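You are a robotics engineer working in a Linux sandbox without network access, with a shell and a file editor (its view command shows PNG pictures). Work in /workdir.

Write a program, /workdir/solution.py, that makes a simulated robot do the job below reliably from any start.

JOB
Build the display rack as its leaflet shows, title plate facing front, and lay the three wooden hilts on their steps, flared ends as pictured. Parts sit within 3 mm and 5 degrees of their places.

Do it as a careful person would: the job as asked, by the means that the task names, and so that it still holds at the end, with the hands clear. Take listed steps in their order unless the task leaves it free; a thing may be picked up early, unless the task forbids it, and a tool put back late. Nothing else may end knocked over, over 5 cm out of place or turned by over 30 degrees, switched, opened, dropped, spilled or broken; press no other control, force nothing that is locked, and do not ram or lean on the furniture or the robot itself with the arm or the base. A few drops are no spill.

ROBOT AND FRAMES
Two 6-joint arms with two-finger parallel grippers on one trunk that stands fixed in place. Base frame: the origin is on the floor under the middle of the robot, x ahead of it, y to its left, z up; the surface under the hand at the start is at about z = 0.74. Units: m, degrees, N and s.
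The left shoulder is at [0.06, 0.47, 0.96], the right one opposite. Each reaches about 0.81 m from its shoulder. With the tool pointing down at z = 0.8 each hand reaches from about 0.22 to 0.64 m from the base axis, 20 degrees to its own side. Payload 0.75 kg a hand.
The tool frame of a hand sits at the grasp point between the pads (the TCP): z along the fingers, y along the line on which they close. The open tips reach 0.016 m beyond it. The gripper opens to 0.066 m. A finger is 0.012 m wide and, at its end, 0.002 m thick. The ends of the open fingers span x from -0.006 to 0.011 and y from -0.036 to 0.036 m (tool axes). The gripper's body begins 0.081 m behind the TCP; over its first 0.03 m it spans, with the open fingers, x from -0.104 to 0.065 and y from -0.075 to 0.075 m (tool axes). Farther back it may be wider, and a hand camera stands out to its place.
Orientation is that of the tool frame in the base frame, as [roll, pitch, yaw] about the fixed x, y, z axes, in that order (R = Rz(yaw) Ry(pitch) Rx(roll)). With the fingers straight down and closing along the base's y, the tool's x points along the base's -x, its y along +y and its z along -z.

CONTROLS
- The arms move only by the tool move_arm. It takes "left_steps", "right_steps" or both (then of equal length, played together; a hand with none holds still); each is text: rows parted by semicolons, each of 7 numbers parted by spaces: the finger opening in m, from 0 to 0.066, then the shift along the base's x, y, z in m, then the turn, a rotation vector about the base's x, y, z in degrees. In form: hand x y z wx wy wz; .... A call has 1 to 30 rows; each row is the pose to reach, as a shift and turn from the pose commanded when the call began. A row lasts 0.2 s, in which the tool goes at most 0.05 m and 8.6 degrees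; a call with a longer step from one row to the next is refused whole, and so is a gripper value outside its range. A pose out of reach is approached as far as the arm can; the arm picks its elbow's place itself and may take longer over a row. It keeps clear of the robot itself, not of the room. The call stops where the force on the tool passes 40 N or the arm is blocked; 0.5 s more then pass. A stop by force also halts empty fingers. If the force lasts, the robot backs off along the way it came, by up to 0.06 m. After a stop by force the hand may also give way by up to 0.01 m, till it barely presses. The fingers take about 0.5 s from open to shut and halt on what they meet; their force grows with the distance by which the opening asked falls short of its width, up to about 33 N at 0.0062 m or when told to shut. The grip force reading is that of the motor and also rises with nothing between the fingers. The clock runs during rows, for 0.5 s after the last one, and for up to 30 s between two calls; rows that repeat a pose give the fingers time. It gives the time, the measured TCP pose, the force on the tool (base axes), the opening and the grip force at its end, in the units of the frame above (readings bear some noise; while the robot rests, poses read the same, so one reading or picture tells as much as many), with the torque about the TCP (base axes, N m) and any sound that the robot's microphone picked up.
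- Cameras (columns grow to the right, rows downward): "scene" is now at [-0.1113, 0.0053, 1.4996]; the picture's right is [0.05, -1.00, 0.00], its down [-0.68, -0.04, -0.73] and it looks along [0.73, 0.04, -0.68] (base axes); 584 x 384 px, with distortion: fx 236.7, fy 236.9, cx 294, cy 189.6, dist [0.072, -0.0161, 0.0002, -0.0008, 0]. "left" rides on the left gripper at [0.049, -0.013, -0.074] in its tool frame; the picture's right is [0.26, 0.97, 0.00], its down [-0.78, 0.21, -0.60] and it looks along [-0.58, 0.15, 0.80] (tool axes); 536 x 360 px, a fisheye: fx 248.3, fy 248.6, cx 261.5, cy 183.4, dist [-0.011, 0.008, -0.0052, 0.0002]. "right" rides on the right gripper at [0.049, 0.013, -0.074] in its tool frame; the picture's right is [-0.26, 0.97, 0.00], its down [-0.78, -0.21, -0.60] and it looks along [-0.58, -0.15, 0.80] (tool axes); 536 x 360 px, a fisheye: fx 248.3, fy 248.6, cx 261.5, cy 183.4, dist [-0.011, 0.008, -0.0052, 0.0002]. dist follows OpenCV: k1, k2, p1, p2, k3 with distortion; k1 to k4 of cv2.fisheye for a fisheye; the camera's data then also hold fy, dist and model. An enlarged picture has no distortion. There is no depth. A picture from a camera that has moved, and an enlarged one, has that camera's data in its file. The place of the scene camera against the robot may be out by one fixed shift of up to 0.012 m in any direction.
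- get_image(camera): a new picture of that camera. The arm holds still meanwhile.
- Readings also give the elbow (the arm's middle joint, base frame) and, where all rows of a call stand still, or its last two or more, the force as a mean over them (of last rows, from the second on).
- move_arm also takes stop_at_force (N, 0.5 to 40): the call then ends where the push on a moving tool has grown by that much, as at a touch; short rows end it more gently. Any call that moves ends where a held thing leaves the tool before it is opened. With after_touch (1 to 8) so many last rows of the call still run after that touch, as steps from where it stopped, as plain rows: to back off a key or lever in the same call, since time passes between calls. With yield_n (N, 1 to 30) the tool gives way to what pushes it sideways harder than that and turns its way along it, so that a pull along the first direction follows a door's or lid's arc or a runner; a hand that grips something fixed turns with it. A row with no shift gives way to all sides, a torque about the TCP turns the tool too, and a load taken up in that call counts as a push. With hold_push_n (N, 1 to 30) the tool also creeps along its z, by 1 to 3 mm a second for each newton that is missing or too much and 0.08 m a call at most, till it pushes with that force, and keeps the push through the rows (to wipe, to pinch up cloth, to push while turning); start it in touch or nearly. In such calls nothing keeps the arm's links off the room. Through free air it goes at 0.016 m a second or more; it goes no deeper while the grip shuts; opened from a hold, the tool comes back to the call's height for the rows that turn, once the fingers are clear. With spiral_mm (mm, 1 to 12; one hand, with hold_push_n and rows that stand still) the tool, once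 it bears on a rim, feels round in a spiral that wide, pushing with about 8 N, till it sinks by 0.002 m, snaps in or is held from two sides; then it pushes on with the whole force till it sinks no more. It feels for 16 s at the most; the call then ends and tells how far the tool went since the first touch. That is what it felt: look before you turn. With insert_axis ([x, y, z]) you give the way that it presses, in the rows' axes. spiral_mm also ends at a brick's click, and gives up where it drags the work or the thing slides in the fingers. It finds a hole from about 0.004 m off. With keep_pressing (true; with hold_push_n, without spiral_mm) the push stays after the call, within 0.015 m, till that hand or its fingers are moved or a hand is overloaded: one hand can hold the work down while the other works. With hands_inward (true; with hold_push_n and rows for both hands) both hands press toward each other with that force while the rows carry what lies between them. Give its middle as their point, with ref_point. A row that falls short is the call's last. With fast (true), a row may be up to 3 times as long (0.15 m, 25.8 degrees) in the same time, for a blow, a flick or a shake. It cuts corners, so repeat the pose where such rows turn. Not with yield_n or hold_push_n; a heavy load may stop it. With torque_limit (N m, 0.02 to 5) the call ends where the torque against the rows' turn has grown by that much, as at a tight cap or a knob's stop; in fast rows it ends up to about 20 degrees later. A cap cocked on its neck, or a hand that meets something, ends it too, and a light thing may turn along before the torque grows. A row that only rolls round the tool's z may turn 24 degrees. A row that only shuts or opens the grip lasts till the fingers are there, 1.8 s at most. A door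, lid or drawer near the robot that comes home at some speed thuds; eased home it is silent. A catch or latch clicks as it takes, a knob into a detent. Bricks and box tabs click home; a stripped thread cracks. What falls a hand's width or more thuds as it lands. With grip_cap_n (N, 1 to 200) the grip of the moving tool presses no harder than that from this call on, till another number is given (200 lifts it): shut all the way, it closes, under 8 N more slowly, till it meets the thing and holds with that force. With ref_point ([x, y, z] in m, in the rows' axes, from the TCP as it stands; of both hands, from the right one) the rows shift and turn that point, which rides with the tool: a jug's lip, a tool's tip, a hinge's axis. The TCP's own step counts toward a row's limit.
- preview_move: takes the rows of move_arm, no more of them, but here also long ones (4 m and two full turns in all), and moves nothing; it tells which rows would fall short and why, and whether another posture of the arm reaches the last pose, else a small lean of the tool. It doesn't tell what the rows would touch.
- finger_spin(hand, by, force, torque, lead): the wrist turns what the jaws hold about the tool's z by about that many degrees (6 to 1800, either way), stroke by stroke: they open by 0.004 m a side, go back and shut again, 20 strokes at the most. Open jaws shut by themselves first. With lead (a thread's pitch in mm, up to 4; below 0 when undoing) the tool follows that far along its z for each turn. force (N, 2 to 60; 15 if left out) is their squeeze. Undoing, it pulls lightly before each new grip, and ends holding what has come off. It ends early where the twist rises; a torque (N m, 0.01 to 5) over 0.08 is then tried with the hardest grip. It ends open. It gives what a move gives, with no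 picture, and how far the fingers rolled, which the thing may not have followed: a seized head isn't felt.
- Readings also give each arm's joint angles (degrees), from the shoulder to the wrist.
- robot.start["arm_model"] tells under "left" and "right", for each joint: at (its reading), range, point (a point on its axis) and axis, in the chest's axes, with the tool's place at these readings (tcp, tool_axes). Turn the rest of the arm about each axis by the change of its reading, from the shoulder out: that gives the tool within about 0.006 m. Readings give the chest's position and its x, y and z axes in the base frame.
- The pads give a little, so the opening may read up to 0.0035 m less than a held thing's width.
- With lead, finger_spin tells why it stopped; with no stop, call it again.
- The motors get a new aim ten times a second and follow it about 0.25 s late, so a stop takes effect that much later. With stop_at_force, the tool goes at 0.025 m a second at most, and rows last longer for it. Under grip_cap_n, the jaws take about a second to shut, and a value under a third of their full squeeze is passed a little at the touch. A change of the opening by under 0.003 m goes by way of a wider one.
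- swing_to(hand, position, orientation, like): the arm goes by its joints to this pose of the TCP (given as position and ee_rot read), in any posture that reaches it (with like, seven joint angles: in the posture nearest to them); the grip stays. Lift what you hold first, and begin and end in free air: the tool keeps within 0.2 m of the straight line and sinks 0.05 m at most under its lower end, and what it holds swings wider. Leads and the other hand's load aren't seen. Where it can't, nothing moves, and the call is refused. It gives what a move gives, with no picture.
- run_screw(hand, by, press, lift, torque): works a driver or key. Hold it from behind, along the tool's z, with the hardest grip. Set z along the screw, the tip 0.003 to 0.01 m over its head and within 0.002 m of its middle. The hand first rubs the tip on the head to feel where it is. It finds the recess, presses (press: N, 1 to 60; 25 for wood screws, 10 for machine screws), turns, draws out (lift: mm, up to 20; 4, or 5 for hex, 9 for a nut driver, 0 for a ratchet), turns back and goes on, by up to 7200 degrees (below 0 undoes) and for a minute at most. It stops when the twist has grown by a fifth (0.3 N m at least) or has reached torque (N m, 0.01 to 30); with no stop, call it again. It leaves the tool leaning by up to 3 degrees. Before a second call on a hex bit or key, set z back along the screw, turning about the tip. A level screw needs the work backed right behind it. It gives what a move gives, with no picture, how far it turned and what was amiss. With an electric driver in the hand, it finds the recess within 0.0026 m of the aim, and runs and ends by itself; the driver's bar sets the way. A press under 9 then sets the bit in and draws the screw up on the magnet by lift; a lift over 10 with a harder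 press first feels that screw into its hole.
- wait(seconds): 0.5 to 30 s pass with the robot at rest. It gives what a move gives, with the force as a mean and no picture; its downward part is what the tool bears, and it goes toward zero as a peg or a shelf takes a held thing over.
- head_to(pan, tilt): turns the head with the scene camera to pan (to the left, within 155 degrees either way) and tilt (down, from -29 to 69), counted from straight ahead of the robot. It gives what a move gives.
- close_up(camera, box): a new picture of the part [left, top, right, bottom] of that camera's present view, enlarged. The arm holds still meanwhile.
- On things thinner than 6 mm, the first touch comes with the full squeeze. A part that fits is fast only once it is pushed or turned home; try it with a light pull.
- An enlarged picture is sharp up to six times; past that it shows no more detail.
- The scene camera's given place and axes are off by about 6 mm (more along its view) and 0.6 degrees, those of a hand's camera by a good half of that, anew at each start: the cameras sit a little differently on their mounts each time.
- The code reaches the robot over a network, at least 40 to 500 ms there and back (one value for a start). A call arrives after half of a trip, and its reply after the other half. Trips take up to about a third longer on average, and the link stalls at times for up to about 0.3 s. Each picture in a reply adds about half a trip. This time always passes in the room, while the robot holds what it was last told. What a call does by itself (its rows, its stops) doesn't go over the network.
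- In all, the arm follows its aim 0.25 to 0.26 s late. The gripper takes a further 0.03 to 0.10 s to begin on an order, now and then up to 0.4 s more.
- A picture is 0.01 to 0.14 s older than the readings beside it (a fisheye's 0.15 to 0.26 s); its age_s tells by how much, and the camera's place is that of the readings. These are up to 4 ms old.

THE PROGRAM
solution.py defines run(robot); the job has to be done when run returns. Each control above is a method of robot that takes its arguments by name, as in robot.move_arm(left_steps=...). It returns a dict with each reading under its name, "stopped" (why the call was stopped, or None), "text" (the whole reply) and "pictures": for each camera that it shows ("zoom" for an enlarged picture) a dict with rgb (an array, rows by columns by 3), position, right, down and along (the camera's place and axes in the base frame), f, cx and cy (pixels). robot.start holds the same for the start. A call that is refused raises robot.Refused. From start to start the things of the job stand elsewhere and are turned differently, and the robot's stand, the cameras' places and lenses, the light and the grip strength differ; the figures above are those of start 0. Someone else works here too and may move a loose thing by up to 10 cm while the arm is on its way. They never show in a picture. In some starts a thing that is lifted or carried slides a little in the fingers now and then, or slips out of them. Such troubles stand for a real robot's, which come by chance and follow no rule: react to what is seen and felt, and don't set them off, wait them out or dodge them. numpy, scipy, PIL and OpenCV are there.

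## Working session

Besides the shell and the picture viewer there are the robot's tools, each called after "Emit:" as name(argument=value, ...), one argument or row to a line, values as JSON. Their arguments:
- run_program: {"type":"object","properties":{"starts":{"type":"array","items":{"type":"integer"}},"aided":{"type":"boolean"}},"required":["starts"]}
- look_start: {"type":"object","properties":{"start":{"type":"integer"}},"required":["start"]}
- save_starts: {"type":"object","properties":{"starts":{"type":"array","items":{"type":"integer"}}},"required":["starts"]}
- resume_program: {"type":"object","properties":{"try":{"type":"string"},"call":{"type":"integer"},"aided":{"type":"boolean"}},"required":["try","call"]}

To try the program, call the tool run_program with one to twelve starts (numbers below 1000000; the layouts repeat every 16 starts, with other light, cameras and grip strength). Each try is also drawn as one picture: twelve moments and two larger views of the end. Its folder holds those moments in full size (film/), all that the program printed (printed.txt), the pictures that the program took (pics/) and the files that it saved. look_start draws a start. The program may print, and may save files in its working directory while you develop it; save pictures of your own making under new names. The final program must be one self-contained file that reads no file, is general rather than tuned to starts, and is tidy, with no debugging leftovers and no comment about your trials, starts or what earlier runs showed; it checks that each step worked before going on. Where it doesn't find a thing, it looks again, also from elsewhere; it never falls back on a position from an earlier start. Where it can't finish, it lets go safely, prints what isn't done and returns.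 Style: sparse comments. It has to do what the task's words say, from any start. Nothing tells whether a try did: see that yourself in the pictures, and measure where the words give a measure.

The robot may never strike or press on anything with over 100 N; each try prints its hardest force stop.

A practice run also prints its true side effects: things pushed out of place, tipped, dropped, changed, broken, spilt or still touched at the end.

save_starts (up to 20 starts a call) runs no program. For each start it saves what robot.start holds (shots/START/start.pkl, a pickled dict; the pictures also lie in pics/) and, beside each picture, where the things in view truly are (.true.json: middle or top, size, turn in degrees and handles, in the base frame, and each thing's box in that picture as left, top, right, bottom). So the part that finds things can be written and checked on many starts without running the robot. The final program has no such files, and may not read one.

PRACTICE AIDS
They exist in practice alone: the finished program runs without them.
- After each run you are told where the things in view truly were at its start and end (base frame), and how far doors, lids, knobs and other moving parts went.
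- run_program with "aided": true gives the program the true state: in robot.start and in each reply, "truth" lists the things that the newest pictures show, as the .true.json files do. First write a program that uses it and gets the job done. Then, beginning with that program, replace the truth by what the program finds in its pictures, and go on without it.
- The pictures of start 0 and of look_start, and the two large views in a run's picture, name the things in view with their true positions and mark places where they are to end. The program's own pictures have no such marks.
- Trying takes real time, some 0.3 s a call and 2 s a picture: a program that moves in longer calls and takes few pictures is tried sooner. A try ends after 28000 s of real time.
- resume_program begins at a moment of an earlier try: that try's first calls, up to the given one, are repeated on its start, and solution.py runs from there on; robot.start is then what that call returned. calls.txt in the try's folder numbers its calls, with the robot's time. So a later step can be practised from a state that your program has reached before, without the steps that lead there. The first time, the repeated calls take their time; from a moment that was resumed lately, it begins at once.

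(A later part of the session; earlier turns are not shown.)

Emit:
run_program(
  starts=[33,36,38,32],
)

```text
start 33: the program ran to its end; ended at 233 s after 112 calls; force stops 0; side effects: none; picture: runs/017_start33/film.png
truly, at the start (base frame, m): stepped upright middle [0.513, 0.225, 0.805], turned -90.0 degrees; stepped upright middle [0.513, 0.295, 0.805], turned -90.0 degrees; oak tie rail middle [0.615, -0.359, 0.759], turned -44.0 degrees; locking peg middle [0.66, 0.275, 0.782], turned -118.0 degrees; locking peg middle [0.614, 0.29, 0.782], turned -1.0 degrees; hilt saddle middle [0.351, 0.307, 0.767], turned 170.0 degrees; hilt saddle middle [0.307, 0.403, 0.767], turned 70.0 degrees; hilt saddle middle [0.449, 0.425, 0.767], turned -119.0 degrees; hilt saddle middle [0.654, 0.337, 0.767], turned 129.0 degrees; hilt saddle middle [0.302, 0.153, 0.767], turned 149.0 degrees; hilt saddle middle [0.532, 0.411, 0.767], turned -62.0 degrees; brass title plate middle [0.303, 0.01, 0.767], turned -90.0 degrees; cream wooden hilt middle [0.408, -0.3, 0.774], turned -90.0 degrees; red wooden hilt middle [0.483, -0.3, 0.774], turned -90.0 degrees; brown wooden hilt middle [0.333, -0.3, 0.774], turned -90.0 degrees; walnut plinth middle [0.455, 0.01, 0.761], turned -90.0 degrees
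truly, at the end (base frame, m): stepped upright middle [0.468, -0.06, 0.808], turned -90.0 degrees; stepped upright middle [0.468, 0.08, 0.808], turned -90.0 degrees; oak tie rail middle [0.71, -0.34, 0.759], turned -42.0 degrees; locking peg middle [0.66, 0.275, 0.782], turned -118.0 degrees; locking peg middle [0.614, 0.29, 0.782], turned -1.0 degrees; hilt saddle middle [0.351, 0.307, 0.767], turned 170.0 degrees; hilt saddle middle [0.307, 0.403, 0.767], turned 70.0 degrees; hilt saddle middle [0.449, 0.425, 0.767], turned -119.0 degrees; hilt saddle middle [0.654, 0.337, 0.767], turned 129.0 degrees; hilt saddle middle [0.302, 0.153, 0.767], turned 149.0 degrees; hilt saddle middle [0.532, 0.411, 0.767], turned -62.0 degrees; brass title plate middle [0.303, 0.01, 0.767], turned -90.0 degrees; cream wooden hilt middle [0.408, -0.3, 0.774], turned -90.0 degrees; red wooden hilt middle [0.483, -0.3, 0.774], turned -90.0 degrees; brown wooden hilt middle [0.333, -0.3, 0.774], turned -90.0 degrees
rail: no grasp takes the rail to its place
rail: no grasp takes the rail to its place
rail: no grasp takes the rail to its place
rail: no grasp takes the rail to its place
rail: no grasp takes the rail to its place
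rail: no grasp takes the rail to its place
rail: no grasp takes the rail to its place
Stopped, since the rail isn't in place. Not done: rail, right peg, left peg, right saddle of step 3, right saddle of step 2, right saddle of step 1, left saddle of step 3, left saddle of step 2, left saddle of step 1, title plate, cream hilt, red hilt, brown hilt.
R upR: 2/4 | L upR: 1/1 | rail: moved SEARCH T T T T T T
calls 112 sim 232 real 470 cpu 107

start 36: the program ran to its end; ended at 1635 s after 802 calls; force stops 0; side effects: none; picture: runs/017_start36/film.png
truly, at the start (base frame, m): stepped upright middle [0.513, 0.175, 0.805], turned -90.0 degrees; stepped upright middle [0.513, 0.245, 0.805], turned -90.0 degrees; oak tie rail middle [0.568, -0.345, 0.769], turned -90.0 degrees; locking peg middle [0.325, 0.379, 0.782], turned 43.0 degrees; locking peg middle [0.632, 0.33, 0.782], turned 30.0 degrees; hilt saddle middle [0.484, 0.364, 0.767], turned -87.0 degrees; hilt saddle middle [0.634, 0.274, 0.767], turned 172.0 degrees; hilt saddle middle [0.403, 0.326, 0.768], turned 27.0 degrees; hilt saddle middle [0.361, 0.298, 0.767], turned -5.0 degrees; hilt saddle middle [0.562, 0.357, 0.767], turned 73.0 degrees; hilt saddle middle [0.285, 0.043, 0.767], turned 178.0 degrees; brass title plate middle [0.303, -0.04, 0.767], turned -90.0 degrees; cream wooden hilt middle [0.408, -0.35, 0.774], turned -90.0 degrees; red wooden hilt middle [0.483, -0.35, 0.774], turned -90.0 degrees; brown wooden hilt middle [0.333, -0.35, 0.774], turned -90.0 degrees; walnut plinth middle [0.455, -0.04, 0.761], turned -90.0 degrees
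truly, at the end (base frame, m): stepped upright middle [0.468, 0.031, 0.808], turned -90.0 degrees; stepped upright middle [0.551, -0.426, 0.799], turned 7.0 degrees; oak tie rail middle [0.535, -0.381, 0.815], turned 10.0 degrees; locking peg middle [0.325, 0.379, 0.782], turned 43.0 degrees; locking peg middle [0.632, 0.33, 0.782], turned 30.0 degrees; hilt saddle middle [0.484, 0.364, 0.767], turned -87.0 degrees; hilt saddle middle [0.634, 0.274, 0.767], turned 172.0 degrees; hilt saddle middle [0.403, 0.326, 0.768], turned 27.0 degrees; hilt saddle middle [0.361, 0.298, 0.767], turned -5.0 degrees; hilt saddle middle [0.562, 0.357, 0.767], turned 73.0 degrees; hilt saddle middle [0.285, 0.043, 0.767], turned 178.0 degrees; brass title plate middle [0.303, -0.04, 0.767], turned -90.0 degrees; cream wooden hilt middle [0.408, -0.35, 0.774], turned -90.0 degrees; red wooden hilt middle [0.483, -0.35, 0.774], turned -90.0 degrees; brown wooden hilt middle [0.333, -0.35, 0.774], turned -90.0 degrees; folded blue t-shirt middle [0.555, 0.587, 0.771], turned -89.0 degrees
rail: the rail doesn't go in
rail: the rail doesn't go in
rail: the rail doesn't go in
rail: the rail doesn't go in
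rail: no rail is to be found
rail: no rail is to be found
rail: no rail is to be found
Stopped, since the rail isn't in place. Not done: rail, right peg, left peg, right saddle of step 3, right saddle of step 2, right saddle of step 1, left saddle of step 3, left saddle of step 2, left saddle of step 1, title plate, cream hilt, red hilt, brown hilt.
R upR: H 2/4 | L upR: 4/4 | rail: T T PUT SEARCH T 6/13 T PUT SEARCH T SEARCH T SEARCH
calls 802 sim 1635 real 2989 cpu 443

start 38: the program ran to its end; ended at 1328 s after 653 calls; force stops 0; side effects: none; picture: runs/017_start38/film.png
truly, at the start (base frame, m): stepped upright middle [0.463, 0.275, 0.805], turned -90.0 degrees; stepped upright middle [0.463, 0.345, 0.805], turned -90.0 degrees; oak tie rail middle [0.518, -0.245, 0.769], turned -90.0 degrees; locking peg middle [0.575, 0.372, 0.782], turned -151.0 degrees; locking peg middle [0.481, 0.442, 0.782], turned 106.0 degrees; hilt saddle middle [0.244, 0.439, 0.767], turned -88.0 degrees; hilt saddle middle [0.418, 0.379, 0.767], turned 82.0 degrees; hilt saddle middle [0.329, 0.464, 0.767], turned 147.0 degrees; hilt saddle middle [0.445, 0.471, 0.767], turned 0.0 degrees; hilt saddle middle [0.271, 0.219, 0.767], turned -143.0 degrees; hilt saddle middle [0.232, 0.285, 0.768], turned 88.0 degrees; brass title plate middle [0.253, 0.06, 0.767], turned -90.0 degrees; cream wooden hilt middle [0.358, -0.25, 0.774], turned -90.0 degrees; red wooden hilt middle [0.433, -0.25, 0.774], turned -90.0 degrees; brown wooden hilt middle [0.283, -0.25, 0.774], turned -90.0 degrees; walnut plinth middle [0.406, 0.06, 0.761], turned -90.0 degrees
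truly, at the end (base frame, m): stepped upright middle [0.42, 0.042, 0.78], turned -70.0 degrees; stepped upright middle [0.418, 0.13, 0.808], turned -90.0 degrees; oak tie rail middle [0.464, -0.007, 0.794], turned -90.0 degrees; locking peg middle [0.575, 0.372, 0.782], turned -151.0 degrees; locking peg middle [0.481, 0.442, 0.782], turned 106.0 degrees; hilt saddle middle [0.244, 0.439, 0.767], turned -88.0 degrees; hilt saddle middle [0.418, 0.379, 0.767], turned 82.0 degrees; hilt saddle middle [0.329, 0.464, 0.767], turned 147.0 degrees; hilt saddle middle [0.445, 0.471, 0.767], turned 0.0 degrees; hilt saddle middle [0.271, 0.219, 0.767], turned -143.0 degrees; hilt saddle middle [0.232, 0.285, 0.768], turned 88.0 degrees; brass title plate middle [0.253, 0.06, 0.767], turned -90.0 degrees; cream wooden hilt middle [0.358, -0.25, 0.774], turned -90.0 degrees; red wooden hilt middle [0.433, -0.25, 0.774], turned -90.0 degrees; brown wooden hilt middle [0.283, -0.25, 0.774], turned -90.0 degrees; folded blue t-shirt middle [0.505, 0.687, 0.771], turned -89.0 degrees
rail: the rail doesn't go in
rail: the rail doesn't go in
rail: the rail doesn't go in
rail: the right arm can't get there in a straight line
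rail: the rail slipped out
rail: no rail is to be found
rail: no rail is to be found
Stopped, since the rail isn't in place. Not done: rail, right peg, left peg, right saddle of step 3, right saddle of step 2, right saddle of step 1, left saddle of step 3, left saddle of step 2, left saddle of step 1, title plate, cream hilt, red hilt, brown hilt.
R upR: 6/11 | L upR: 1/1 | rail: T T PUT SEARCH T T PUT SEARCH T SEARCH 1/6 SEARCH T SEARCH
calls 653 sim 1327 real 2436 cpu 454

start 32: the program ran to its end; ended at 676 s after 452 calls; force stops 1, the hardest at 40 N; side effects: rack upright1 is still touched; rack rail is still touched; picture: runs/017_start32/film.png
truly, at the start (base frame, m): stepped upright middle [0.513, 0.275, 0.805], turned -90.0 degrees; stepped upright middle [0.513, 0.345, 0.805], turned -90.0 degrees; oak tie rail middle [0.606, -0.305, 0.759], turned -122.0 degrees; locking peg middle [0.337, 0.307, 0.782], turned -107.0 degrees; locking peg middle [0.39, 0.445, 0.782], turned -73.0 degrees; hilt saddle middle [0.284, 0.264, 0.768], turned 83.0 degrees; hilt saddle middle [0.292, 0.161, 0.767], turned -70.0 degrees; hilt saddle middle [0.45, 0.516, 0.754], turned 179.0 degrees; hilt saddle middle [0.649, 0.289, 0.767], turned -85.0 degrees; hilt saddle middle [0.569, 0.472, 0.767], turned 2.0 degrees; hilt saddle middle [0.5, 0.473, 0.767], turned 60.0 degrees; brass title plate middle [0.303, 0.06, 0.767], turned -90.0 degrees; cream wooden hilt middle [0.408, -0.25, 0.774], turned -90.0 degrees; red wooden hilt middle [0.483, -0.25, 0.774], turned -90.0 degrees; brown wooden hilt middle [0.333, -0.25, 0.774], turned -90.0 degrees; walnut plinth middle [0.455, 0.06, 0.761], turned -90.0 degrees
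truly, at the end (base frame, m): stepped upright middle [0.468, 0.13, 0.808], turned -90.0 degrees; stepped upright middle [0.492, -0.336, 0.84], turned -89.0 degrees; oak tie rail middle [0.539, -0.323, 0.839], turned -86.0 degrees; locking peg middle [0.337, 0.307, 0.782], turned -108.0 degrees; locking peg middle [0.39, 0.445, 0.782], turned -73.0 degrees; hilt saddle middle [0.283, 0.264, 0.768], turned 83.0 degrees; hilt saddle middle [0.292, 0.161, 0.767], turned -70.0 degrees; hilt saddle middle [0.45, 0.516, 0.754], turned 179.0 degrees; hilt saddle middle [0.649, 0.289, 0.767], turned -85.0 degrees; hilt saddle middle [0.569, 0.472, 0.767], turned 2.0 degrees; hilt saddle middle [0.5, 0.473, 0.767], turned 59.0 degrees; brass title plate middle [0.303, 0.06, 0.767], turned -90.0 degrees; cream wooden hilt middle [0.408, -0.249, 0.774], turned -90.0 degrees; red wooden hilt middle [0.484, -0.283, 0.775], turned -92.0 degrees; brown wooden hilt middle [0.333, -0.25, 0.774], turned -90.0 degrees
rail: the rail doesn't go in
rail: the rail doesn't go in
rail: the rail doesn't go in
rail: the rail can't be seen in the fingers
Stopped, since the right arm was stopped: stopped in row 8 (right hand): the force on the tool passed its limit at 40 N (the readings are from after the stop); the commanded pose is now the measured one. Not done: rail, right peg, left peg, right saddle of step 3, right saddle of step 2, right saddle of step 1, left saddle of step 3, left saddle of step 2, left saddle of step 1, title plate, cream hilt, red hilt, brown hilt.
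R upR: 2/3 | L upR: 1/1 | rail: T T PUT SEARCH 2/2 T T PUT
calls 452 sim 676 real 1523 cpu 181
```

```bash
cd /workdir && cat src/f_kinds.py src/g_find.py
```

```text
# ---------------------------------------------------------------- sorts of parts

class Grasp:
    """The tool's pose in a part's frame."""

    def __init__(self, T, width, cost=0.0):
        self.T, self.width, self.cost = T, width, cost
        self.opening = min(width + 14, WIDEST)

    def turned(self, S):
        return Grasp(S @ self.T, self.width, self.cost)


def backed(T, mm):
    return T @ at(0, 0, -mm)


class Kind:
    """How a part looks, how it can lie and where it can be pinched.

    colour: brightness range, redness and greenness, as logarithms against the mat.
    turns: the rotations that leave it the same. downs: directions that can point down at rest.
    pinches: point, closing axis, width, how far the tips pass the point, and cost.
    """

    def __init__(self, name, count, shape, colour, turns, downs, pinches, homes=()):
        self.name, self.count, self.shape, self.colour = name, count, shape, colour
        self.downs, self.pinches, self.homes = downs, pinches, homes
        self.turns = [pose(R=R) for R in turns]
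        self.centre = (shape.points.min(0) + shape.points.max(0)) / 2
        self.radius = np.linalg.norm(shape.points - self.centre, axis=1).max()
        self.pitch = np.clip(self.radius / 25, 1.4 * MM, 3 * MM)
        self.last_seen = np.array([0, 0.35, 0])

    def grasps(self):
        found, own, turns = [], Obstacles(self.shape.solids), np.array(self.turns)
        for (point, axis, width, depth, cost), flip, k in itertools.product(self.pinches, SIDES, range(24)):
            z = rot(axis, 15 * k) @ np.roll(axis, 1)
            T = pose(np.array(point) * MM, np.c_[np.cross(flip * axis, z), flip * axis, z]) @ at(-TIP[0], 0, depth - TIP[2])
            grasp = Grasp(T, width, cost)
            hand = fingers_at(T, width + 2) + fingers_at(backed(T, 12), grasp.opening) + [(T, PALM_SHAPES[1])]
            twins = turns @ T
            if not any(np.abs(twins - g.T).max((1, 2)).min() < 1e-4 for g in found) and own.clearance(hand, MM, 0) > 0:
                found.append(grasp)
        return found

    def resting(self, R):
        return pose(-(R @ self.centre) * [1, 1, 0] - EZ * (self.shape.points @ R[2]).min(), R)

    def rests(self, downs):
        """Poses on the plane z = 0, turned in steps that the edge search can bridge."""
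        poses = []
        for down in map(unit, downs):
            period = 360 / sum(np.allclose(S[:3, :3] @ down, down) for S in self.turns)
            count = int(np.ceil(np.radians(period) * self.radius / (3.2 * self.pitch))) if period > 20 else 1
            R = align(down, -EZ) if down[2] < 0.99 else rot(EX, 180)
            poses += [self.resting(rot(EZ, period * k / count) @ R) for k in range(count)]
        return poses

    def leanings(self):
        """More directions that may point down where the part leans on something."""
        if self.radius > 0.05:
            return [unit(d) + 0.17 * e for d in self.downs for e in (EX, -EX, EZ, -EZ) if abs(unit(d) @ e) < 0.5]
        z, turn = 1 - (np.arange(70) + 0.5) / 35, np.arange(70) * 2.39996
        found = list(map(unit, self.downs))
        for d in np.c_[np.sqrt(1 - z * z) * np.cos(turn), np.sqrt(1 - z * z) * np.sin(turn), z]:
            if min(between(S[:3, :3] @ d, other) for other in found for S in self.turns) > 15:
                found.append(d)
        return found[len(self.downs):]

    def likeness(self, rgb, mat):
        """From 0 to 1: how like this part's colour each pixel is."""
        r, g, b = np.moveaxis(np.log((rgb + 6) / (np.float32(mat) + 6)), -1, 0)
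        low, high, red, green = self.colour
        light = (r + g + b) / 3
        off = ((light - np.clip(light, low, high)) / 0.2) ** 2 + ((r - b - red) / 0.26) ** 2
        return np.exp(-0.5 * (off + ((g - (r + b) / 2 - green) / 0.14) ** 2) ** 2)


def sorts():
    def about(axis, count):
        return [rot(axis, 360 * k / count) for k in range(count)]

    def hilt(colour, look, x):
        return Kind(colour + " hilt", 1, hilt_shape(), look, about(EZ, 24), [(1, 0, -0.02)],
                    [((0, 0, -3), EY, 33, 9, 0)], [at(x, -310, 22) @ pose(R=rot(EX, 90 * s)) for s in SIDES])

    black = (-2.5, -0.75, -0.42, -0.04)
    upright = Kind("upright", 2, upright_shape(), (-0.25, 0.7, -0.04, 0.02), about(EZ, 1), [-EZ, EY, -EY],
                   [((8, 0, 38), EY, 19, 4, 0), ((-15, 0, 25), EY, 19, 4, 0.8), ((42, 0, 70), EY, 19, 4, 1.2),
                    ((-50, 0, 15), EY, 19, 4, 3.0), ((55, 0, 20), EY, 19, 4, 2.0),
                    ((50, 0, 72), EX, 50, 4, 3.0), ((-52, 0, 15), EZ, 30, 4, 3.0)],
                   [at(57.5, y, 16) for y in (215, 285)])
    rail = Kind("rail", 1, rail_shape(), (-0.4, 0.4, 0.33, 0.02), about(EZ, 2) + [rot(EX, 180), rot(EY, 180)], [-EZ, EY],
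                [((s, 0, 0), axis, width, 3, cost + (s / 90) ** 2) for s in (0, 28, 42, 60, 78, 104)
                 for axis, width, cost in ((EY, 24, 0), (EZ, 13.6, 0.5))], [at(112.5, -305, 16.8, 90)])
    peg = Kind("peg", 2, peg_shape(), black, about(EZ, 24), [-EZ, (1, 0, 0.09), EZ],
               [((0, 0, 53), EY, 14.8, 4, 0), ((0, 0, 36.5), EY, 11.3, 4, 0), ((0, 0, 22.5), EY, 20.8, 4, 0.6),
                ((0, 0, 10), EY, 7.2, 3, 0.8)])
    saddle = Kind("saddle", 6, saddle_shape(), black, about(EZ, 2), [-EZ, EY, EZ, EX, (0.684, 0, -0.73)],
                  [((0, 0, 4), EY, 16, 2, 0), ((14, 0, 7), EY, 16, 3, 0.4), ((0, 0, 10), EX, 42, 3, 0.4),
                   ((0, 0, -6), EY, 9, 2, 1.0)])
    plate = Kind("title plate", 1, plate_shape(), (-0.8, 0.7, 0.5, 0.2), about(EZ, 1), [EX, -EX],
                 [((0, 0, 20), EX, 2.9, 3, 0), ((0, 27, 19), EX, 2.9, 3, 1.0), ((0, -27, 19), EX, 2.9, 3, 1.0),
                  ((0, 20, 15), EZ, 30, 0.7, 1.0), ((0, -20, 15), EZ, 30, 0.7, 1.0)], [at(-152.5, 0, 0.5)])
    return [upright, rail, peg, saddle, plate, hilt("cream", (0.15, 0.9, -0.12, 0.0), -47.5),
            hilt("red", (-0.8, 0.1, 0.6, -0.32), 27.5), hilt("brown", (-0.9, -0.25, 0.02, -0.09), -122.5)]


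# ---------------------------------------------------------------- finding parts

class Overhead(View):
    """What one eye saw of a rectangle of the table, redrawn as if it looked straight down."""

    def __init__(self, views, low, high, pitch):
        self.eye, self.pitch = views[0].frame.world[:3, 3], pitch
        x, y = np.meshgrid(np.arange(low[0], high[0], pitch), np.arange(high[1], low[1], -pitch))
        P = np.dstack([x, y, 0 * x])
        rgb, seen = np.zeros(P.shape, np.float32), np.zeros(x.shape, np.uint8)
        for view in views:
            uv = view.project(P)
            here = view.inside(uv, 2)
            blur = round(0.3 * pitch * view.f[0] / self.eye[2], 1)
            rgb[here], seen[here] = lookup(view.smooth(blur * (blur > 0.5)), uv[here]), 1
        super().__init__(dict(rgb=rgb, f=self.eye[2] / pitch, cx=(self.eye[0] - low[0]) / pitch,
                              cy=(high[1] - self.eye[1]) / pitch), Frame(pose(self.eye, np.diag([1.0, -1, -1]))))
        self.ground, self.seen = P, cv2.erode(seen, np.ones((5, 5), np.uint8))

    def showing(self, things):
        """A mask that leaves out what these things cover."""
        P = self.ground[1::3, 1::3]
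        covered = hidden(self.eye, P.reshape(-1, 3), things).reshape(P.shape[:2]).astype(np.uint8)
        return 1 - cv2.dilate(cv2.resize(covered, tuple(self.size), interpolation=cv2.INTER_NEAREST), np.ones((3, 3), np.uint8))

    def prepare(self, likeness):
        """Edge strength near each pixel for 16 directions, first of either sign and then darker inside."""
        self.alike = cv2.dilate(likeness.astype(np.float32), np.ones((5, 5), np.uint8)) * self.seen
        level = np.log(self.image + 12)
        gx, gy = (cv2.Sobel(level, cv2.CV_32F, i, 1 - i, scale=1 / 8) for i in (1, 0))
        xx, xy, yy = ((a * b).mean(-1) for a, b in ((gx, gx), (gx, gy), (gy, gy)))
        maps = np.zeros((2, 16) + self.seen.shape, np.float32)
        for k in range(16):
            c, s = np.float32([np.cos(k * np.pi / 8), np.sin(k * np.pi / 8)])
            along = c * c * xx + 2 * c * s * xy + s * s * yy
            edge = along / (along + 5 * (xx + yy - along) + 0.04 ** 2) * self.alike
            for signed, e in enumerate((edge, edge * ((c * gx + s * gy).sum(-1) > 0))):
                maps[signed, k] = cv2.GaussianBlur(e, (0, 0), 0.9)
        self.maps = maps.ravel()
        return self

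    def scores(self, shape, T, reach, spacing):
        """How well the edges of a shape fit at each shift of up to so many pixels."""
        thing = Frame(T, shape=shape)
        m = Marks(self, thing, [thing], spacing)
        steps, (w, h) = np.arange(-reach, reach + 1), self.size
        if len(m) < 8:
            return np.zeros((len(steps), len(steps)))
        turn = np.rint(np.arctan2(m.normal[:, 1], m.normal[:, 0]) * 8 / np.pi).astype(int) % 16
        index = (turn + 16 * (m.sign != 0)) * w * h + np.rint(m.uv).astype(int) @ [1, w]
        found = self.maps.take(index[:, None] + (steps[:, None] * w + steps).ravel(), mode="clip")
        return (m.weight @ found / (m.weight.sum() + 2)).reshape(len(steps), -1)

    def proposals(self, kind, poses, spots, reach):
        """Scores and poses of the best fits round each spot, the best first."""
        out, n = [], int(reach / self.pitch) + 1
        for spot in spots:
            u, v = np.rint(self.project(spot)).astype(int)
            if self.alike[max(v - n, 0):v + n, max(u - n, 0):u + n].sum() * self.pitch ** 2 < 0.3 * kind.radius ** 2:
                continue
            starts = [shifted(T, spot) for T in poses]
            all_scores = np.array([self.scores(kind.shape, T, n, kind.radius / self.pitch / 4) for T in starts])
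            for _ in range(6):
                k, i, j = np.unravel_index(all_scores.argmax(), all_scores.shape)
                scale = self.pitch * (1 - apply(starts[k], kind.centre)[2] / self.eye[2])
                out.append((all_scores[k, i, j], shifted(starts[k], np.array([j - n, n - i, 0]) * scale)))
                all_scores[:, max(i - 3, 0):i + 4, max(j - 3, 0):j + 4] = 0
        return sorted(out, key=lambda p: -p[0])


def grid(low, high, step):
    x, y = (np.linspace(a, b, 1 + max(1, int(np.ceil((b - a) / step)))) for a, b in zip(low[:2], high[:2]))
    return np.array([(a, b, 0) for a in (x[1:] + x[:-1]) / 2 for b in (y[1:] + y[:-1]) / 2])


FLAT, TUMBLED = spread([2, 2, 0.4], [0.4, 0.4, 5]), spread(5, 7)
AREA = np.array([[-0.27, -0.56], [0.3, 0.54]])


class Part(Frame):
    def __init__(self, kind, T, sigma):
        super().__init__(T, None, kind.shape, kind.name)
        self.kind, self.placed, self.merit, self.misses = kind, False, 0.0, []
        self.loosen(sigma)

    @property
    def centre(self):
        return apply(self.world, self.kind.centre)

    def loosen(self, sigma):
        """A prior about the part's middle, in the kit's axes."""
        return self.expect(carried(sigma, shifted(self.world, -self.centre)))

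    def rate(self, fit):
        """The merit, from 0 to 1, tells how well the edges and the colour bear the pose out."""
        marks, self.merit = [m for m in fit.marks if m.thing is self], 0.0
        if marks:
            quality, count = fit.quality(self)
            whole = sum(len(Marks(m.view, self, [self])) for m in marks)
            alike = np.concatenate([np.max([self.kind.likeness(lookup(m.view.image, m.uv + k * MM * m.scale[:, None] * m.normal),
                                                               m.view.mat) for k in (-2, 2)], axis=0) for m in marks])
            self.merit = quality * min(1, 2.5 * count / max(whole, 1), 2.0 * alike.mean(), count / 25)
        return self.merit


class Bench:
    """What is known of the things on the table, in the kit's frame."""

    def __init__(self, robot):
        self.robot, self.kinds = robot, sorts()
        self.mat, self.room = Frame(shape=mat_shape()), Frame(shape=room_shape())
        self.plinth = Frame(shape=plinth_shape())
        self.plinth.play = spread([0.4, 0.4, 0.02], [0.01, 0.01, 0.1])
        self.parts, self.refuted, self.head, self.whole = [], [], None, None

    @property
    def things(self):
        return [self.mat, self.plinth] + self.parts

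    def loose(self, kind):
        return [p for p in self.parts if p.kind is kind and not p.placed]

    def missing(self, kind):
        return kind.count - sum(p.kind is kind for p in self.parts)

    def balance(self, views):
        """Notes the mat's colour in views from one eye."""
        P = grid((-0.17, -0.42), (0.29, 0.41), 0.02) + EZ * MM
        P = P[~hidden(views[0].frame.world[:3, 3], P, self.things + [self.room] + views[0].bystanders)]
        seen = np.vstack([lookup(v.image, uv)[v.inside(uv)] for v in views for uv in [v.project(P)]])
        for view in views:
            view.mat = np.median(seen if len(seen) > 10 else view.image.reshape(-1, 3), axis=0)

    def zooms(self, view, P):
        """Enlarged pictures from the head that cover these points."""
        uv = view.project(P)
        uv = uv[view.inside(uv)]
        tile, low, high = view.size * 0.58 * view.f[0] / view.size[0], uv.min(0), uv.max(0)
        counts = np.maximum(np.ceil(((high - low) / tile - 0.1) / 0.9), 1).astype(int)
        last = np.clip(high - tile, 0, view.size - tile)
        corners = map(np.array, itertools.product(*map(np.linspace, np.minimum(low, last), last, counts)))
        boxes = [np.r_[c, c + tile].astype(int).tolist() for c in corners if ((uv >= c) & (uv < c + tile)).all(1).sum() > 3]
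        return [View(self.robot.close_up(camera="scene", box=box)["pictures"]["zoom"], view.frame) for box in boxes]

    def find_kit(self):
        """Fixes the kit's frame. Returns the pose of the robot's base in it."""
        kit = Shape(0)
        kit.rows, kit.solids = self.mat.shape.rows[:8] + self.plinth.shape.rows, self.plinth.shape.solids
        kit = Kind("kit", 1, kit, None, [], [], [])
        for pan, tilt in ((0, 47), (0, 40), (15, 52), (-15, 52)):
            self.robot.head_to(pan=pan, tilt=tilt)
            picture = self.robot.get_image(camera="scene")["pictures"]["scene"]
            guess = shifted(camera_pose(picture), [-0.5, 0, -0.752])
            self.head = Frame(guess)
            self.whole = View(picture, self.head)
            plan = Overhead([self.whole], (-0.55, -0.75), (0.6, 0.75), 0.004)
            plan.prepare(plan.seen)
            poses = [at(0, 0, 0, yaw) for yaw in np.arange(-12, 13, 2)]
            for _, T in plan.proposals(kit, poses, grid((-0.21, -0.21), (0.21, 0.21), 0.14), 0.072)[:8]:
                self.head.T = inv(T) @ guess
                self.head.expect(np.diag(spread(6, 0.6) ** 2) + carried(spread([4, 4, 2], [0.2, 0.2, 1.5]), self.head.T))
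                if Fit([self.whole], self.things, self.things, [self.head]).search().refine().quality()[0] > 0.42:
                    return self.head.T @ inv(camera_pose(picture))
        raise Trouble("the plinth is nowhere to be seen")

    def photograph(self, bystanders):
        views = self.zooms(self.whole, grid(*AREA, 0.04))
        for view in views:
            view.bystanders = bystanders
        self.head.expect(4 * self.head.cov + np.diag(spread(0.5, 0.05) ** 2))
        Fit(views, self.things, self.things + [self.room], [self.head]).search(2).refine()
        self.balance(views)
        return views

    def supported(self, kind, T, eye):
        """The pose moved along the line of sight onto the plinth, the mat or the table."""
        centre = apply(T, kind.centre)
        for level, thing in ((PLINTH_TOP, self.plinth), (0.0, self.mat), (TABLE, None)):
            move = (centre - eye) * level * MM / (centre[2] - eye[2])
            if thing is None or thing.shape.solids[0].distance((centre + move) * [1, 1, 0] - EZ * MM * np.sign(0.5 - level)) < 0:
                return shifted(T, move)

    def examine(self, kind, T, views, sigma):
        part = Part(kind, T, sigma)
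        part.rate(Fit(views, [part], self.things + [self.room, part], [part]).search(2, 400).refine((2.0, 0.9)))
        return part

    def overlaps(self, part):
        others = Obstacles(solids_of((p.world, p.shape) for p in self.parts + [self.plinth]))
        twin = any(np.linalg.norm(p.centre - part.centre) < 12 * MM for p in self.parts)
        return twin or others.clearance([(part.world, part.shape)], 0.0) < -3 * MM

    def candidates(self, kind, views, area, downs, sigma):
        """Fitted guesses at parts of this kind in the area that lie with one of these sides down."""
        border = kind.radius + 0.06
        plan = Overhead(views, area[0] - border, area[1] + border, kind.pitch)
        known = [p for p in self.parts if p.kind.colour == kind.colour] + views[0].bystanders
        plan.prepare(kind.likeness(plan.image, views[0].mat) * plan.showing(known))
        step = np.clip(0.16 * plan.eye[2], 0.05, 0.12)
        proposals = plan.proposals(kind, kind.rests(downs), grid(*area, step), step / 2)
        found, tried = [], []
        for score, T in proposals:
            T = self.supported(kind, T, plan.eye)
            centre = apply(T, kind.centre)
            rivals = sum(np.linalg.norm(centre - c) < 0.6 * kind.radius for c in tried)
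            if score > max(0.22, 0.55 * proposals[0][0]) and rivals < 3 + len(downs) // 3 and len(tried) < 14 + 5 * self.missing(kind):
                tried.append(centre)
                found.append(self.examine(kind, T, views, sigma))
        return found

    def hunt(self, kinds, views, area=AREA, thorough=False, enough=0.6):
        """Adds the missing parts of these kinds, and those that could be taken for them, that the views show."""
        kinds = [k for k in self.kinds if any(k.colour == other.colour for other in kinds)]
        self.adopt([self.examine(k, T, views, spread([1, 1, 0.4], [0.4, 0.4, 1]))
                    for k in kinds if self.missing(k) for T in k.homes], max(enough, 0.6))
        found = []
        for kind in filter(self.missing, kinds):
            found += self.candidates(kind, views, area, kind.downs if thorough else kind.downs[:2], FLAT)
        self.adopt(found, max(enough, 0.7) if thorough else enough)
        for kind in filter(self.missing, kinds) if thorough else ():
            found += self.candidates(kind, views, area, kind.downs + kind.leanings(), TUMBLED)
        self.adopt(found, enough)

    def adopt(self, found, enough):
        for part in sorted(found, key=lambda p: -p.merit):
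            doubted = sum(p.kind is part.kind and np.linalg.norm(p.centre - part.centre) < 15 * MM for p in self.refuted)
            if part.merit > enough + 0.1 * doubted and self.missing(part.kind) and not self.overlaps(part):
                self.parts.append(part)
```

```bash
cd /workdir && cat src/b_vision.py src/d_parts.py
```

```text
# ---------------------------------------------------------------- model-based vision

class Frame:
    """A pose under a parent frame, with a prior for fitting and an optional shape."""

    def __init__(self, T=None, parent=None, shape=None, name="", grow=-0.4 * MM):
        self.T = np.eye(4) if T is None else T
        self.parent, self.shape, self.name, self.grow = parent, shape, name, grow
        self.mean, self.root, self.cov = self.T, np.eye(6) * 1e3, np.eye(6) * 1e-6

    @property
    def world(self):
        return self.T if self.parent is None else self.parent.world @ self.T

    def under(self, other):
        return self is other or (self.parent is not None and self.parent.under(other))

    def attach(self, parent):
        self.T = self.world if parent is None else inv(parent.world) @ self.world
        self.parent = parent

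    def expect(self, sigma, T=None):
        if T is not None:
            self.T = T
        self.mean = self.T
        self.cov = np.diag(np.square(sigma)) if np.ndim(sigma) == 1 else sigma
        self.root = np.linalg.cholesky(np.linalg.inv(self.cov)).T
        return self


class View:
    def __init__(self, picture, frame):
        self.frame = frame
        self.f = np.array([picture["f"], picture.get("fy", picture["f"])], float)
        self.c = np.array([picture["cx"], picture["cy"]], float)
        self.model = picture.get("model", "pinhole")
        self.k = np.array(picture.get("dist", np.zeros(5)), float)
        self.rgb = np.asarray(picture["rgb"])
        self.size = np.array(self.rgb.shape[1::-1])
        self.image = cv2.GaussianBlur(self.rgb.astype(np.float32), (0, 0), 0.7)
        self.blurred = {0: self.image}
        self.bystanders = []

    def smooth(self, sigma):
        if sigma not in self.blurred:
            self.blurred[sigma] = cv2.GaussianBlur(self.image, (0, 0), sigma)
        return self.blurred[sigma]

    def pixels(self, P):
        k = self.k
        if self.model == "fisheye":
            r = np.maximum(np.hypot(P[..., 0], P[..., 1]), 1e-12)
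            t = np.minimum(np.arctan2(r, P[..., 2]), 1.7)
            s = t * t
            return P[..., :2] * (t * (1 + s * (k[0] + s * (k[1] + s * (k[2] + s * k[3])))) / r)[..., None] * self.f + self.c
        p = P[..., :2] / np.maximum(P[..., 2:], 1e-4)
        if self.model != "pinhole":
            x, y = p[..., 0], p[..., 1]
            s = np.minimum(x * x + y * y, 3)
            p = p * (1 + s * (k[0] + s * k[1]))[..., None] + np.stack(
                [2 * k[2] * x * y + k[3] * (s + 2 * x * x), k[2] * (s + 2 * y * y) + 2 * k[3] * x * y], -1)
        return p * self.f + self.c

    def project(self, P):
        return self.pixels(apply(inv(self.frame.world), P))

    def rays(self, uv):
        """World directions of pixels."""
        p = ((np.asarray(uv, float).reshape(-1, 2) - self.c) / self.f)
        if self.model == "fisheye":
            r = np.maximum(np.linalg.norm(p, axis=1), 1e-9)
            t = r.copy()
            for _ in range(5):
                t = r / (1 + t * t * np.polyval(self.k[3::-1], t * t))
            d = np.c_[p * (np.sin(t) / r)[:, None], np.cos(t)]
        else:
            q = cv2.undistortPoints(p[:, None], np.eye(3), self.k)[:, 0]
            d = unit(np.c_[q, np.ones(len(q))])
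        return d @ self.frame.world[:3, :3].T

    def on_plane(self, uv, z):
        eye, d = self.frame.world[:3, 3], self.rays(uv)
        return eye + d * ((z - eye[2]) / np.minimum(d[:, 2], -1e-3))[:, None]

    def inside(self, uv, margin=4):
        ok = ((uv > margin) & (uv < self.size - 1 - margin)).all(-1)
        if self.model == "fisheye":
            ok &= np.linalg.norm((uv - self.c) / self.f, axis=-1) < 1.0
        return ok

    def derivative(self, P):
        return np.stack([self.pixels(P + e * 1e-5) - self.pixels(P - e * 1e-5) for e in np.eye(3)], -1) / 2e-5


def hidden(eye, P, things):
    out = np.zeros(len(P), bool)
    for thing in things:
        back = inv(thing.world)
        e, Q = apply(back, eye), apply(back, P)
        for solid in thing.shape.solids:
            out |= solid.blocks(e, Q, thing.grow)
    return out


def lookup(image, uv):
    flat = np.clip(uv, -5, 5000).astype(np.float32).reshape(-1, 2)
    pad = -len(flat) % 1024
    flat = np.vstack([flat, np.zeros((pad, 2), np.float32)]).reshape(-1, 1024, 2)
    values = cv2.remap(image, flat, None, cv2.INTER_LINEAR, borderMode=cv2.BORDER_REPLICATE)
    return values.reshape((-1,) + image.shape[2:])[:uv.size // 2].reshape(uv.shape[:-1] + image.shape[2:])


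class Marks:
    """Points along the visible edges of one thing in one view."""

    def __init__(self, view, thing, blockers, spacing=5.0):
        self.view, self.thing = view, thing
        eye = view.frame.world[:3, 3]
        e = thing.shape.edges(apply(inv(thing.world), eye))
        T = inv(view.frame.world) @ thing.world
        a, b = apply(T, e[:, 0:3]), apply(T, e[:, 3:6])
        length = np.arccos(np.clip((unit(a) * unit(b)).sum(1), -1, 1)) * view.f[0]
        count = np.clip(np.round(length / spacing), length > 1.2, 80).astype(int)
        i = np.repeat(np.arange(len(e)), count)
        s = (np.arange(len(i)) - np.repeat(np.cumsum(count) - count, count) + 0.5) / count[i]
        ra, rb = np.linalg.norm(a, axis=1)[i], np.linalg.norm(b, axis=1)[i]
        s = s * ra / (s * ra + (1 - s) * rb)
        P = e[i, 0:3] + s[:, None] * (e[i, 3:6] - e[i, 0:3])
        Q = apply(T, P)
        ok = view.inside(view.pixels(Q)) & (Q[:, 2] > 0.01)
        if ok.any():
            ok[ok] = ~hidden(eye, apply(thing.world, P[ok]), blockers + view.bystanders)
        self.index, self.share, self.P, e, Q = i[ok], s[ok], P[ok], e[i[ok]], Q[ok]
        D = view.derivative(Q) @ T[:3, :3]
        along = unit(np.einsum("nij,nj->ni", D, e[:, 3:6] - e[:, 0:3]))
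        normal = np.c_[-along[:, 1], along[:, 0]]
        self.normal = normal * np.where(np.einsum("ni,nij,nj->n", normal, D, e[:, 6:9]) < 0, -1, 1)[:, None]
        self.uv = view.pixels(Q)
        self.weight, self.sign, self.group = e[:, 9], e[:, 10], e[:, 11].astype(int)
        self.scale = view.f[0] / np.linalg.norm(Q, axis=1)

    def __len__(self):
        return len(self.P)

    def linear(self, free):
        """How far each point has gone along its normal, and the derivative by the free frames."""
        camera = self.view.frame.world
        X = apply(self.thing.world, self.P)
        Q = apply(inv(camera), X)
        g = np.einsum("ni,nij->nj", self.normal, self.view.derivative(Q)) @ camera[:3, :3].T
        J = np.zeros((len(X), 6 * len(free)))
        for k, frame in enumerate(free):
            s = int(self.thing.under(frame)) - int(self.view.frame.under(frame))
            if s:
                W = frame.world
                h = g @ W[:3, :3]
                J[:, 6 * k:6 * k + 6] = s * np.c_[h, np.cross(apply(inv(W), X), h)]
        return ((self.view.pixels(Q) - self.uv) * self.normal).sum(1), J

    def contrast(self, reach, blur=0):
        """Edge strength along each normal at whole pixels, and its gain for the brightness there."""
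        s = np.arange(-reach - 1, reach + 2)
        along = np.c_[self.normal[:, 1], -self.normal[:, 0]]
        uv = self.uv[:, None] + s[None, :, None] * self.normal[:, None]
        image = self.view.smooth(blur)
        lines = [lookup(image, uv + t * along[:, None]) for t in (-1.5, 0, 1.5)]
        mean = sum(lines) / 3
        step = (mean[:, 2:] - mean[:, :-2]) / 2
        strength = np.sqrt((step ** 2).mean(-1))
        skew = np.sqrt((((lines[2] - lines[0])[:, 1:-1] / 3) ** 2).mean(-1))
        strength = strength * (strength ** 2 / (strength ** 2 + 3 * skew ** 2 + 1e-6))
        wrong = self.sign[:, None] * step.sum(-1) < 0
        gain = 8 / np.sqrt(mean[:, 1:-1].mean(-1) + 12)
        return np.where(wrong, 0.25, 1) * strength * self.view.inside(uv[:, 1:-1], 1), gain

    def find_edges(self, reach):
        c, gain = self.contrast(reach)
        left, mid, right = c[:, :-2], c[:, 1:-1], c[:, 2:]
        level = mid * gain[:, 1:-1]
        peak = np.where((mid > left) & (mid >= right) & (level > 0.9), level, 0)
        place = np.arange(1 - reach, reach) + 0.5 * (left - right) / np.minimum(left - 2 * mid + right, -1e-6)
        best = np.argsort(-peak, 1)[:, :4]
        self.found, self.strength = np.take_along_axis(place, best, 1), np.take_along_axis(peak, best, 1)

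    def match(self, moved, tolerance):
        """Residual and weight of the likeliest edge for each point."""
        r = self.found - moved[:, None]
        tolerance = tolerance + 0.08 * MM * self.scale[:, None]
        trust = self.strength ** 2 / (self.strength ** 2 + 9)
        fit = np.maximum(1 - (r / (2.2 * tolerance)) ** 2, 0) ** 2
        best = np.argmax(fit * trust * self.strength ** 0.3, 1)[:, None]
        self.residual, self.support = (np.take_along_axis(v, best, 1)[:, 0] for v in (r, fit * trust))
        crowd = np.bincount(self.group, self.support)[self.group]
        variance = 0.5 ** 2 + crowd * (0.15 ** 2 + (0.1 * MM * self.scale) ** 2)
        return self.residual, self.support * self.weight / variance


class Fit:
    """Moves the free frames until the edges of the things lie on the edges in the views."""

    def __init__(self, views, things, blockers, free):
        self.views, self.things, self.blockers, self.free = views, things, blockers, free
        self.marks = []

    def mark(self, spacing):
        marks = (Marks(v, t, self.blockers, spacing) for v in self.views for t in self.things
                 if any(t.under(f) != v.frame.under(f) for f in self.free))
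        self.marks = [m for m in marks if len(m)]
        return bool(self.marks)

    def prior(self):
        n = len(self.free)
        H, g = np.zeros((6 * n, 6 * n)), np.zeros(6 * n)
        for k, frame in enumerate(self.free):
            part = slice(6 * k, 6 * k + 6)
            H[part, part] = frame.root.T @ frame.root
            g[part] = H[part, part] @ offset(frame.T, frame.mean)
        return H, g

    def step(self, d):
        for k, frame in enumerate(self.free):
            frame.T = nudge(frame.T, d[6 * k:6 * k + 6])

    def search(self, rounds=3, count=1500):
        """Random search within the priors, on edge strength that sharpens from round to round."""
        rng = np.random.default_rng(0)
        H, g = self.prior()
        root = np.linalg.cholesky(np.linalg.inv(H))
        for stage in range(rounds):
            if not self.mark(9.0):
                return self
            J = np.vstack([m.linear(self.free)[1] for m in self.marks])
            wander = np.percentile(np.linalg.norm(J @ root, axis=1), 80)
            reach = int(np.clip(3 * wander, 6, 90))
            profile = np.vstack([np.multiply(*m.contrast(reach, 1.0 if wander < 8 else 2.0)) for m in self.marks])
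            weight = np.concatenate([m.weight / np.sqrt(len(m) + 20) for m in self.marks])
            if len(J) > 500:
                some = rng.choice(len(J), 500, replace=False)
                J, profile, weight = J[some], profile[some], weight[some]
            profile = (profile / (profile + 3)).astype(np.float32)
            weight = weight / weight.sum()
            H, g = self.prior()
            centre = np.linalg.solve(H, g)
            seeds, width = np.zeros((1, len(H))), 1.0
            for _ in range(5):
                blur = max(0.8, 0.22 * wander * width)
                soft = cv2.GaussianBlur(profile, (2 * int(3 * blur) + 1, 1), blur)
                soft = np.pad(soft - soft.mean(1, keepdims=True), ((0, 0), (1, 1)))
                d = seeds[rng.integers(len(seeds), size=count)] + width * rng.standard_normal((count, len(H))) @ root.T
                d[:len(seeds)] = seeds
                column = np.clip(np.rint(d @ J.T).astype(int) + reach + 1, 0, 2 * reach + 2)
                score = soft[np.arange(len(J)), column] @ weight
                score -= 0.002 * np.einsum("ni,ij,nj->n", d - centre, H, d - centre) / len(self.free)
                seeds, width = d[np.argsort(-score)[:20]], width * 0.55
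            self.step(seeds[0])
            root = root * 0.4
        return self

    def refine(self, tolerances=(3.0, 1.5, 0.9)):
        H = self.prior()[0]
        for tolerance in tolerances:
            if not self.mark(5.0):
                break
            for m in self.marks:
                m.find_edges(int(3 * tolerance + 4))
            for _ in range(4):
                H, g = self.prior()
                for m in self.marks:
                    moved, J = m.linear(self.free)
                    r, w = m.match(moved, tolerance)
                    H += J.T @ (J * w[:, None])
                    g += J.T @ (r * w)
                self.step(np.linalg.solve(H, g))
        self.cov = np.linalg.inv(H)
        for k, frame in enumerate(self.free):
            frame.cov = self.cov[6 * k:6 * k + 6, 6 * k:6 * k + 6]
        return self

    def quality(self, *things, view=None):
        """The share of the edge points that found their edge, and their number."""
        marks = [m for m in self.marks if (not things or m.thing in things) and view in (None, m.view)]
        total = sum(m.weight.sum() for m in marks)
        return sum((m.support * m.weight).sum() for m in marks) / (total + 1e-9), sum(map(len, marks))


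def camera_pose(picture):
    R = np.array([picture[k] for k in ("right", "down", "along")], float).T
    u, _, v = np.linalg.svd(R)
    return pose(picture["position"], u @ v)


# ---------------------------------------------------------------- the kit, in mm from the middle of the plinth's place

TABLE, PLINTH_TOP = -12.0, 19.0
SLOT_X, SLOT_Y, PLATE_X = 12.5, 70.0, -82.5
STEPS = [(-50.0, 30.0), (0.0, 60.0), (50.0, 90.0)]
WINDOW_X, WINDOW_Z, RAIL_HOLE = 47.0, 46.0, 91.0
HILT_REST, PLATE_DEPTH = 25.0, 8.0
SIDES = (-1, 1)


def mat_shape():
    s = Shape().box((-177.3, 300), (-425, 419.6), (TABLE, 0), 0.5, weight=0.3)
    for i, j in itertools.product(SIDES, SIDES):
        for x, y in ((106, 120), (67.5, 158.5)):
            s.turned([(0, 7.5), (11, 7.5), (11, 0)], i * x, j * y, creases=(1,))

    def holder(x, y, length, width, height):
        return s.box((x - length / 2, x + length / 2), (y - width / 2, y + width / 2), (0, height), 0.6)

    for x, y in itertools.product((-137.5, -65.5), (210, 275, 340)):
        holder(x, y, 36.5, 25.5, 12).slot(x, y, 12, 21, 10)
    for x in (12.5, 92.5):
        holder(x, 355, 24.7, 24.7, 20.6).bore(x, 355, 20.6, 4.5)
    for y in (215, 285):
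        holder(57.5, y, 97.4, 29.2, 15.3)
    for y in (-245, -365):
        holder(112.5, y, 28, 8, 10)
    for x, y, i in itertools.product((-122.5, -47.5, 27.5), (-250, -370), SIDES):
        s.block((x + i * 11, x + i * 21), (y - 5, y + 5), (0, 13))
    return holder(-152.5, 0, 14.3, 91, 7.5)


def room_shape():
    s = Shape().block((-400, 900), (-1000, 1000), (-200, TABLE))
    s.block((-400, 900), (505, 1000), (TABLE, 70))
    return s.solid([(x, y, z) for x, z in ((148, 0), (250, 330), (330, 0)) for y in (-222, 163)])


def plinth_shape():
    s = Shape(1).box((-97.3, 97.3), (-150, 150), (0, PLINTH_TOP), 1.0)
    for j in SIDES:
        s.slot(SLOT_X, j * SLOT_Y, PLINTH_TOP, 80.6, 12.6)
    return s.slot(PLATE_X, 0, PLINTH_TOP, 4.0, 81.2)


def tenon(s, half, width, depth):
    s.slab([(-half, -depth), (half, -depth), (half, 0), (-half, 0)], width, 0.4, skip=(2,))
    return s.block((-half, half), (-width, width), (-depth, 1))


def upright_shape():
    s = Shape().slab([(-75, 0), (75, 0), (75, 89.8), (25, 89.8), (25, 59.9), (-25, 59.9), (-25, 30), (-75, 30)], 9.5, 0.5)
    for x, z in STEPS:
        s.block((x - 25, 75), (-9.5, 9.5), (0, z)).slot(x, 0, z, 20.5, 9.4)
    for j in SIDES:
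        s.rim([[WINDOW_X + i * 12.4, j * 9.5, WINDOW_Z + k * 7.3] for i, k in ((-1, -1), (1, -1), (1, 1), (-1, 1))], j * EY)
    return tenon(s, 40, 6, 15)


def saddle_shape():
    outline = [(-21, 0), (21, 0), (21, 20.2), (16.4, 20.2), (0, 3.9), (-16.4, 20.2), (-21, 20.2)]
    s = Shape(1).slab(outline, 8, 0.5)
    for i in SIDES:
        s.solid([(i * x, y, z) for x, z in outline[1:5] + [(0, 0)] for y in (-8, 8)])
    return tenon(s, 10, 4.5, 10.3)


def peg_shape():
    p = [(0, 0), (0, 3.6), (20.2, 3.6), (20.2, 10.4), (24.7, 10.4), (29.5, 5.65), (43.4, 5.65), (49, 7.4),
         (58.4, 7.4), (60, 6.5), (60, 0)]
    return Shape(1).turned(p, creases=(4,), body=[p[:3], p[3:6], p[5:7], p[6:]])


def rail_shape():
    s = Shape().box((-116, 116), (-12, 12), (-6.8, 6.8), 0.6, foot=1)
    for i, up in itertools.product(SIDES, SIDES):
        s.bore(i * RAIL_HOLE, 0, up * 6.8, 4.05, up)
    return s


def plate_shape():
    return Shape().box((-1.45, 1.45), (-40, 40), (0, 30), 0.2, foot=1)


def hilt_shape():
    knob = [(-105, 0), (-105, 7.5), (-99, 14), (-95, 14), (-92, 13), (-88, 15), (-46, 15), (-42, 15), (-41, 15)]
    flare = [(33, 15), (34, 15), (38, 15), (83, 15), (86, 10), (92, 10), (97, 19), (105, 19), (105, 0)]
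    s = Shape().turned(knob, creases=(6, 7)).turned(flare, creases=(1, 2), body=[flare[:5], flare[4:6], flare[5:]])
    return s.turned([(-41, 16.5), (33, 16.5)], outline=False)


# ---------------------------------------------------------------- the gripper, in mm in the tool's axes

WIDEST, TIP = 66.0, np.array([3.0, 0, 16.0])


def finger_shape(side):
    def face(x, z, back=0.0):
        return np.array([x, side * (0.1012 * (16 - z) - 0.22 + back), z])

    inner, s = unit([0, -side, -0.1]), Shape(1)
    a, b, c = face(7.9, 16), face(-1.8, 16), face(1.9, -1.55)
    s.edge(b, face(-25.5, -50.4), inner, unit([-1, 0, 0.28])).edge(a, b, inner, EZ)
    s.edge(face(7.9, 16, 2), [14.4, side * 15.5, -15.4], unit([1, 0, 0.2]), unit([0, side, 0.45]))
    s.edge(c, face(-17, -54.4), inner, unit([1, 0, -0.3]), -1, 0.6, 1)
    s.edge(c, face(6.8, -26), inner, unit([-1, 0, -0.2]), -1, 0.6)
    blade = ((7.9, 16, 2), (-1.8, 16, 2), (18, -34, 20), (-20, -34, 20))
    root = ((18, -34, 20), (-20, -34, 20), (27, -45, 19), (-28, -48, 19), (27, -58, 18), (-28, -58, 18),
            (18, -72, 17), (-21, -72, 17))
    for piece in (blade, root):
        s.solid([face(x, z, k * back) for x, z, back in piece for k in (0, 1)])
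    return s


def palm_shape(side):
    s = Shape().block((-26, 26), (-75, 75), (-102, -70)).block((-42, 30), (-25, 25), (-175, -80))
    s.solid([(x, y - side * 13, z) for x, z in ((26, -76), (49, -71), (63, -84), (49, -97), (26, -92)) for y in (-12, 12)])
    return s.solid([(x, y, z) for x, z in ((-41, -110), (-74, -106), (-111, -92), (-121, -117), (-84, -139), (-41, -136))
                    for y in (-25, 25)])


def nominal_mount(side):
    return camera_pose(dict(position=[0.0485, -0.013 * side, -0.0742], right=[0.26 * side, 0.966, 0],
                            down=[-0.775, 0.207 * side, -0.6], along=[-0.58, 0.153 * side, 0.8]))


FINGER_SHAPES = {side: finger_shape(side) for side in SIDES}
PALM_SHAPES = {side: palm_shape(side) for side in SIDES}


def fingers_at(T, opening):
    return [(T @ at(0, s * opening / 2, 0), FINGER_SHAPES[s]) for s in SIDES]
```

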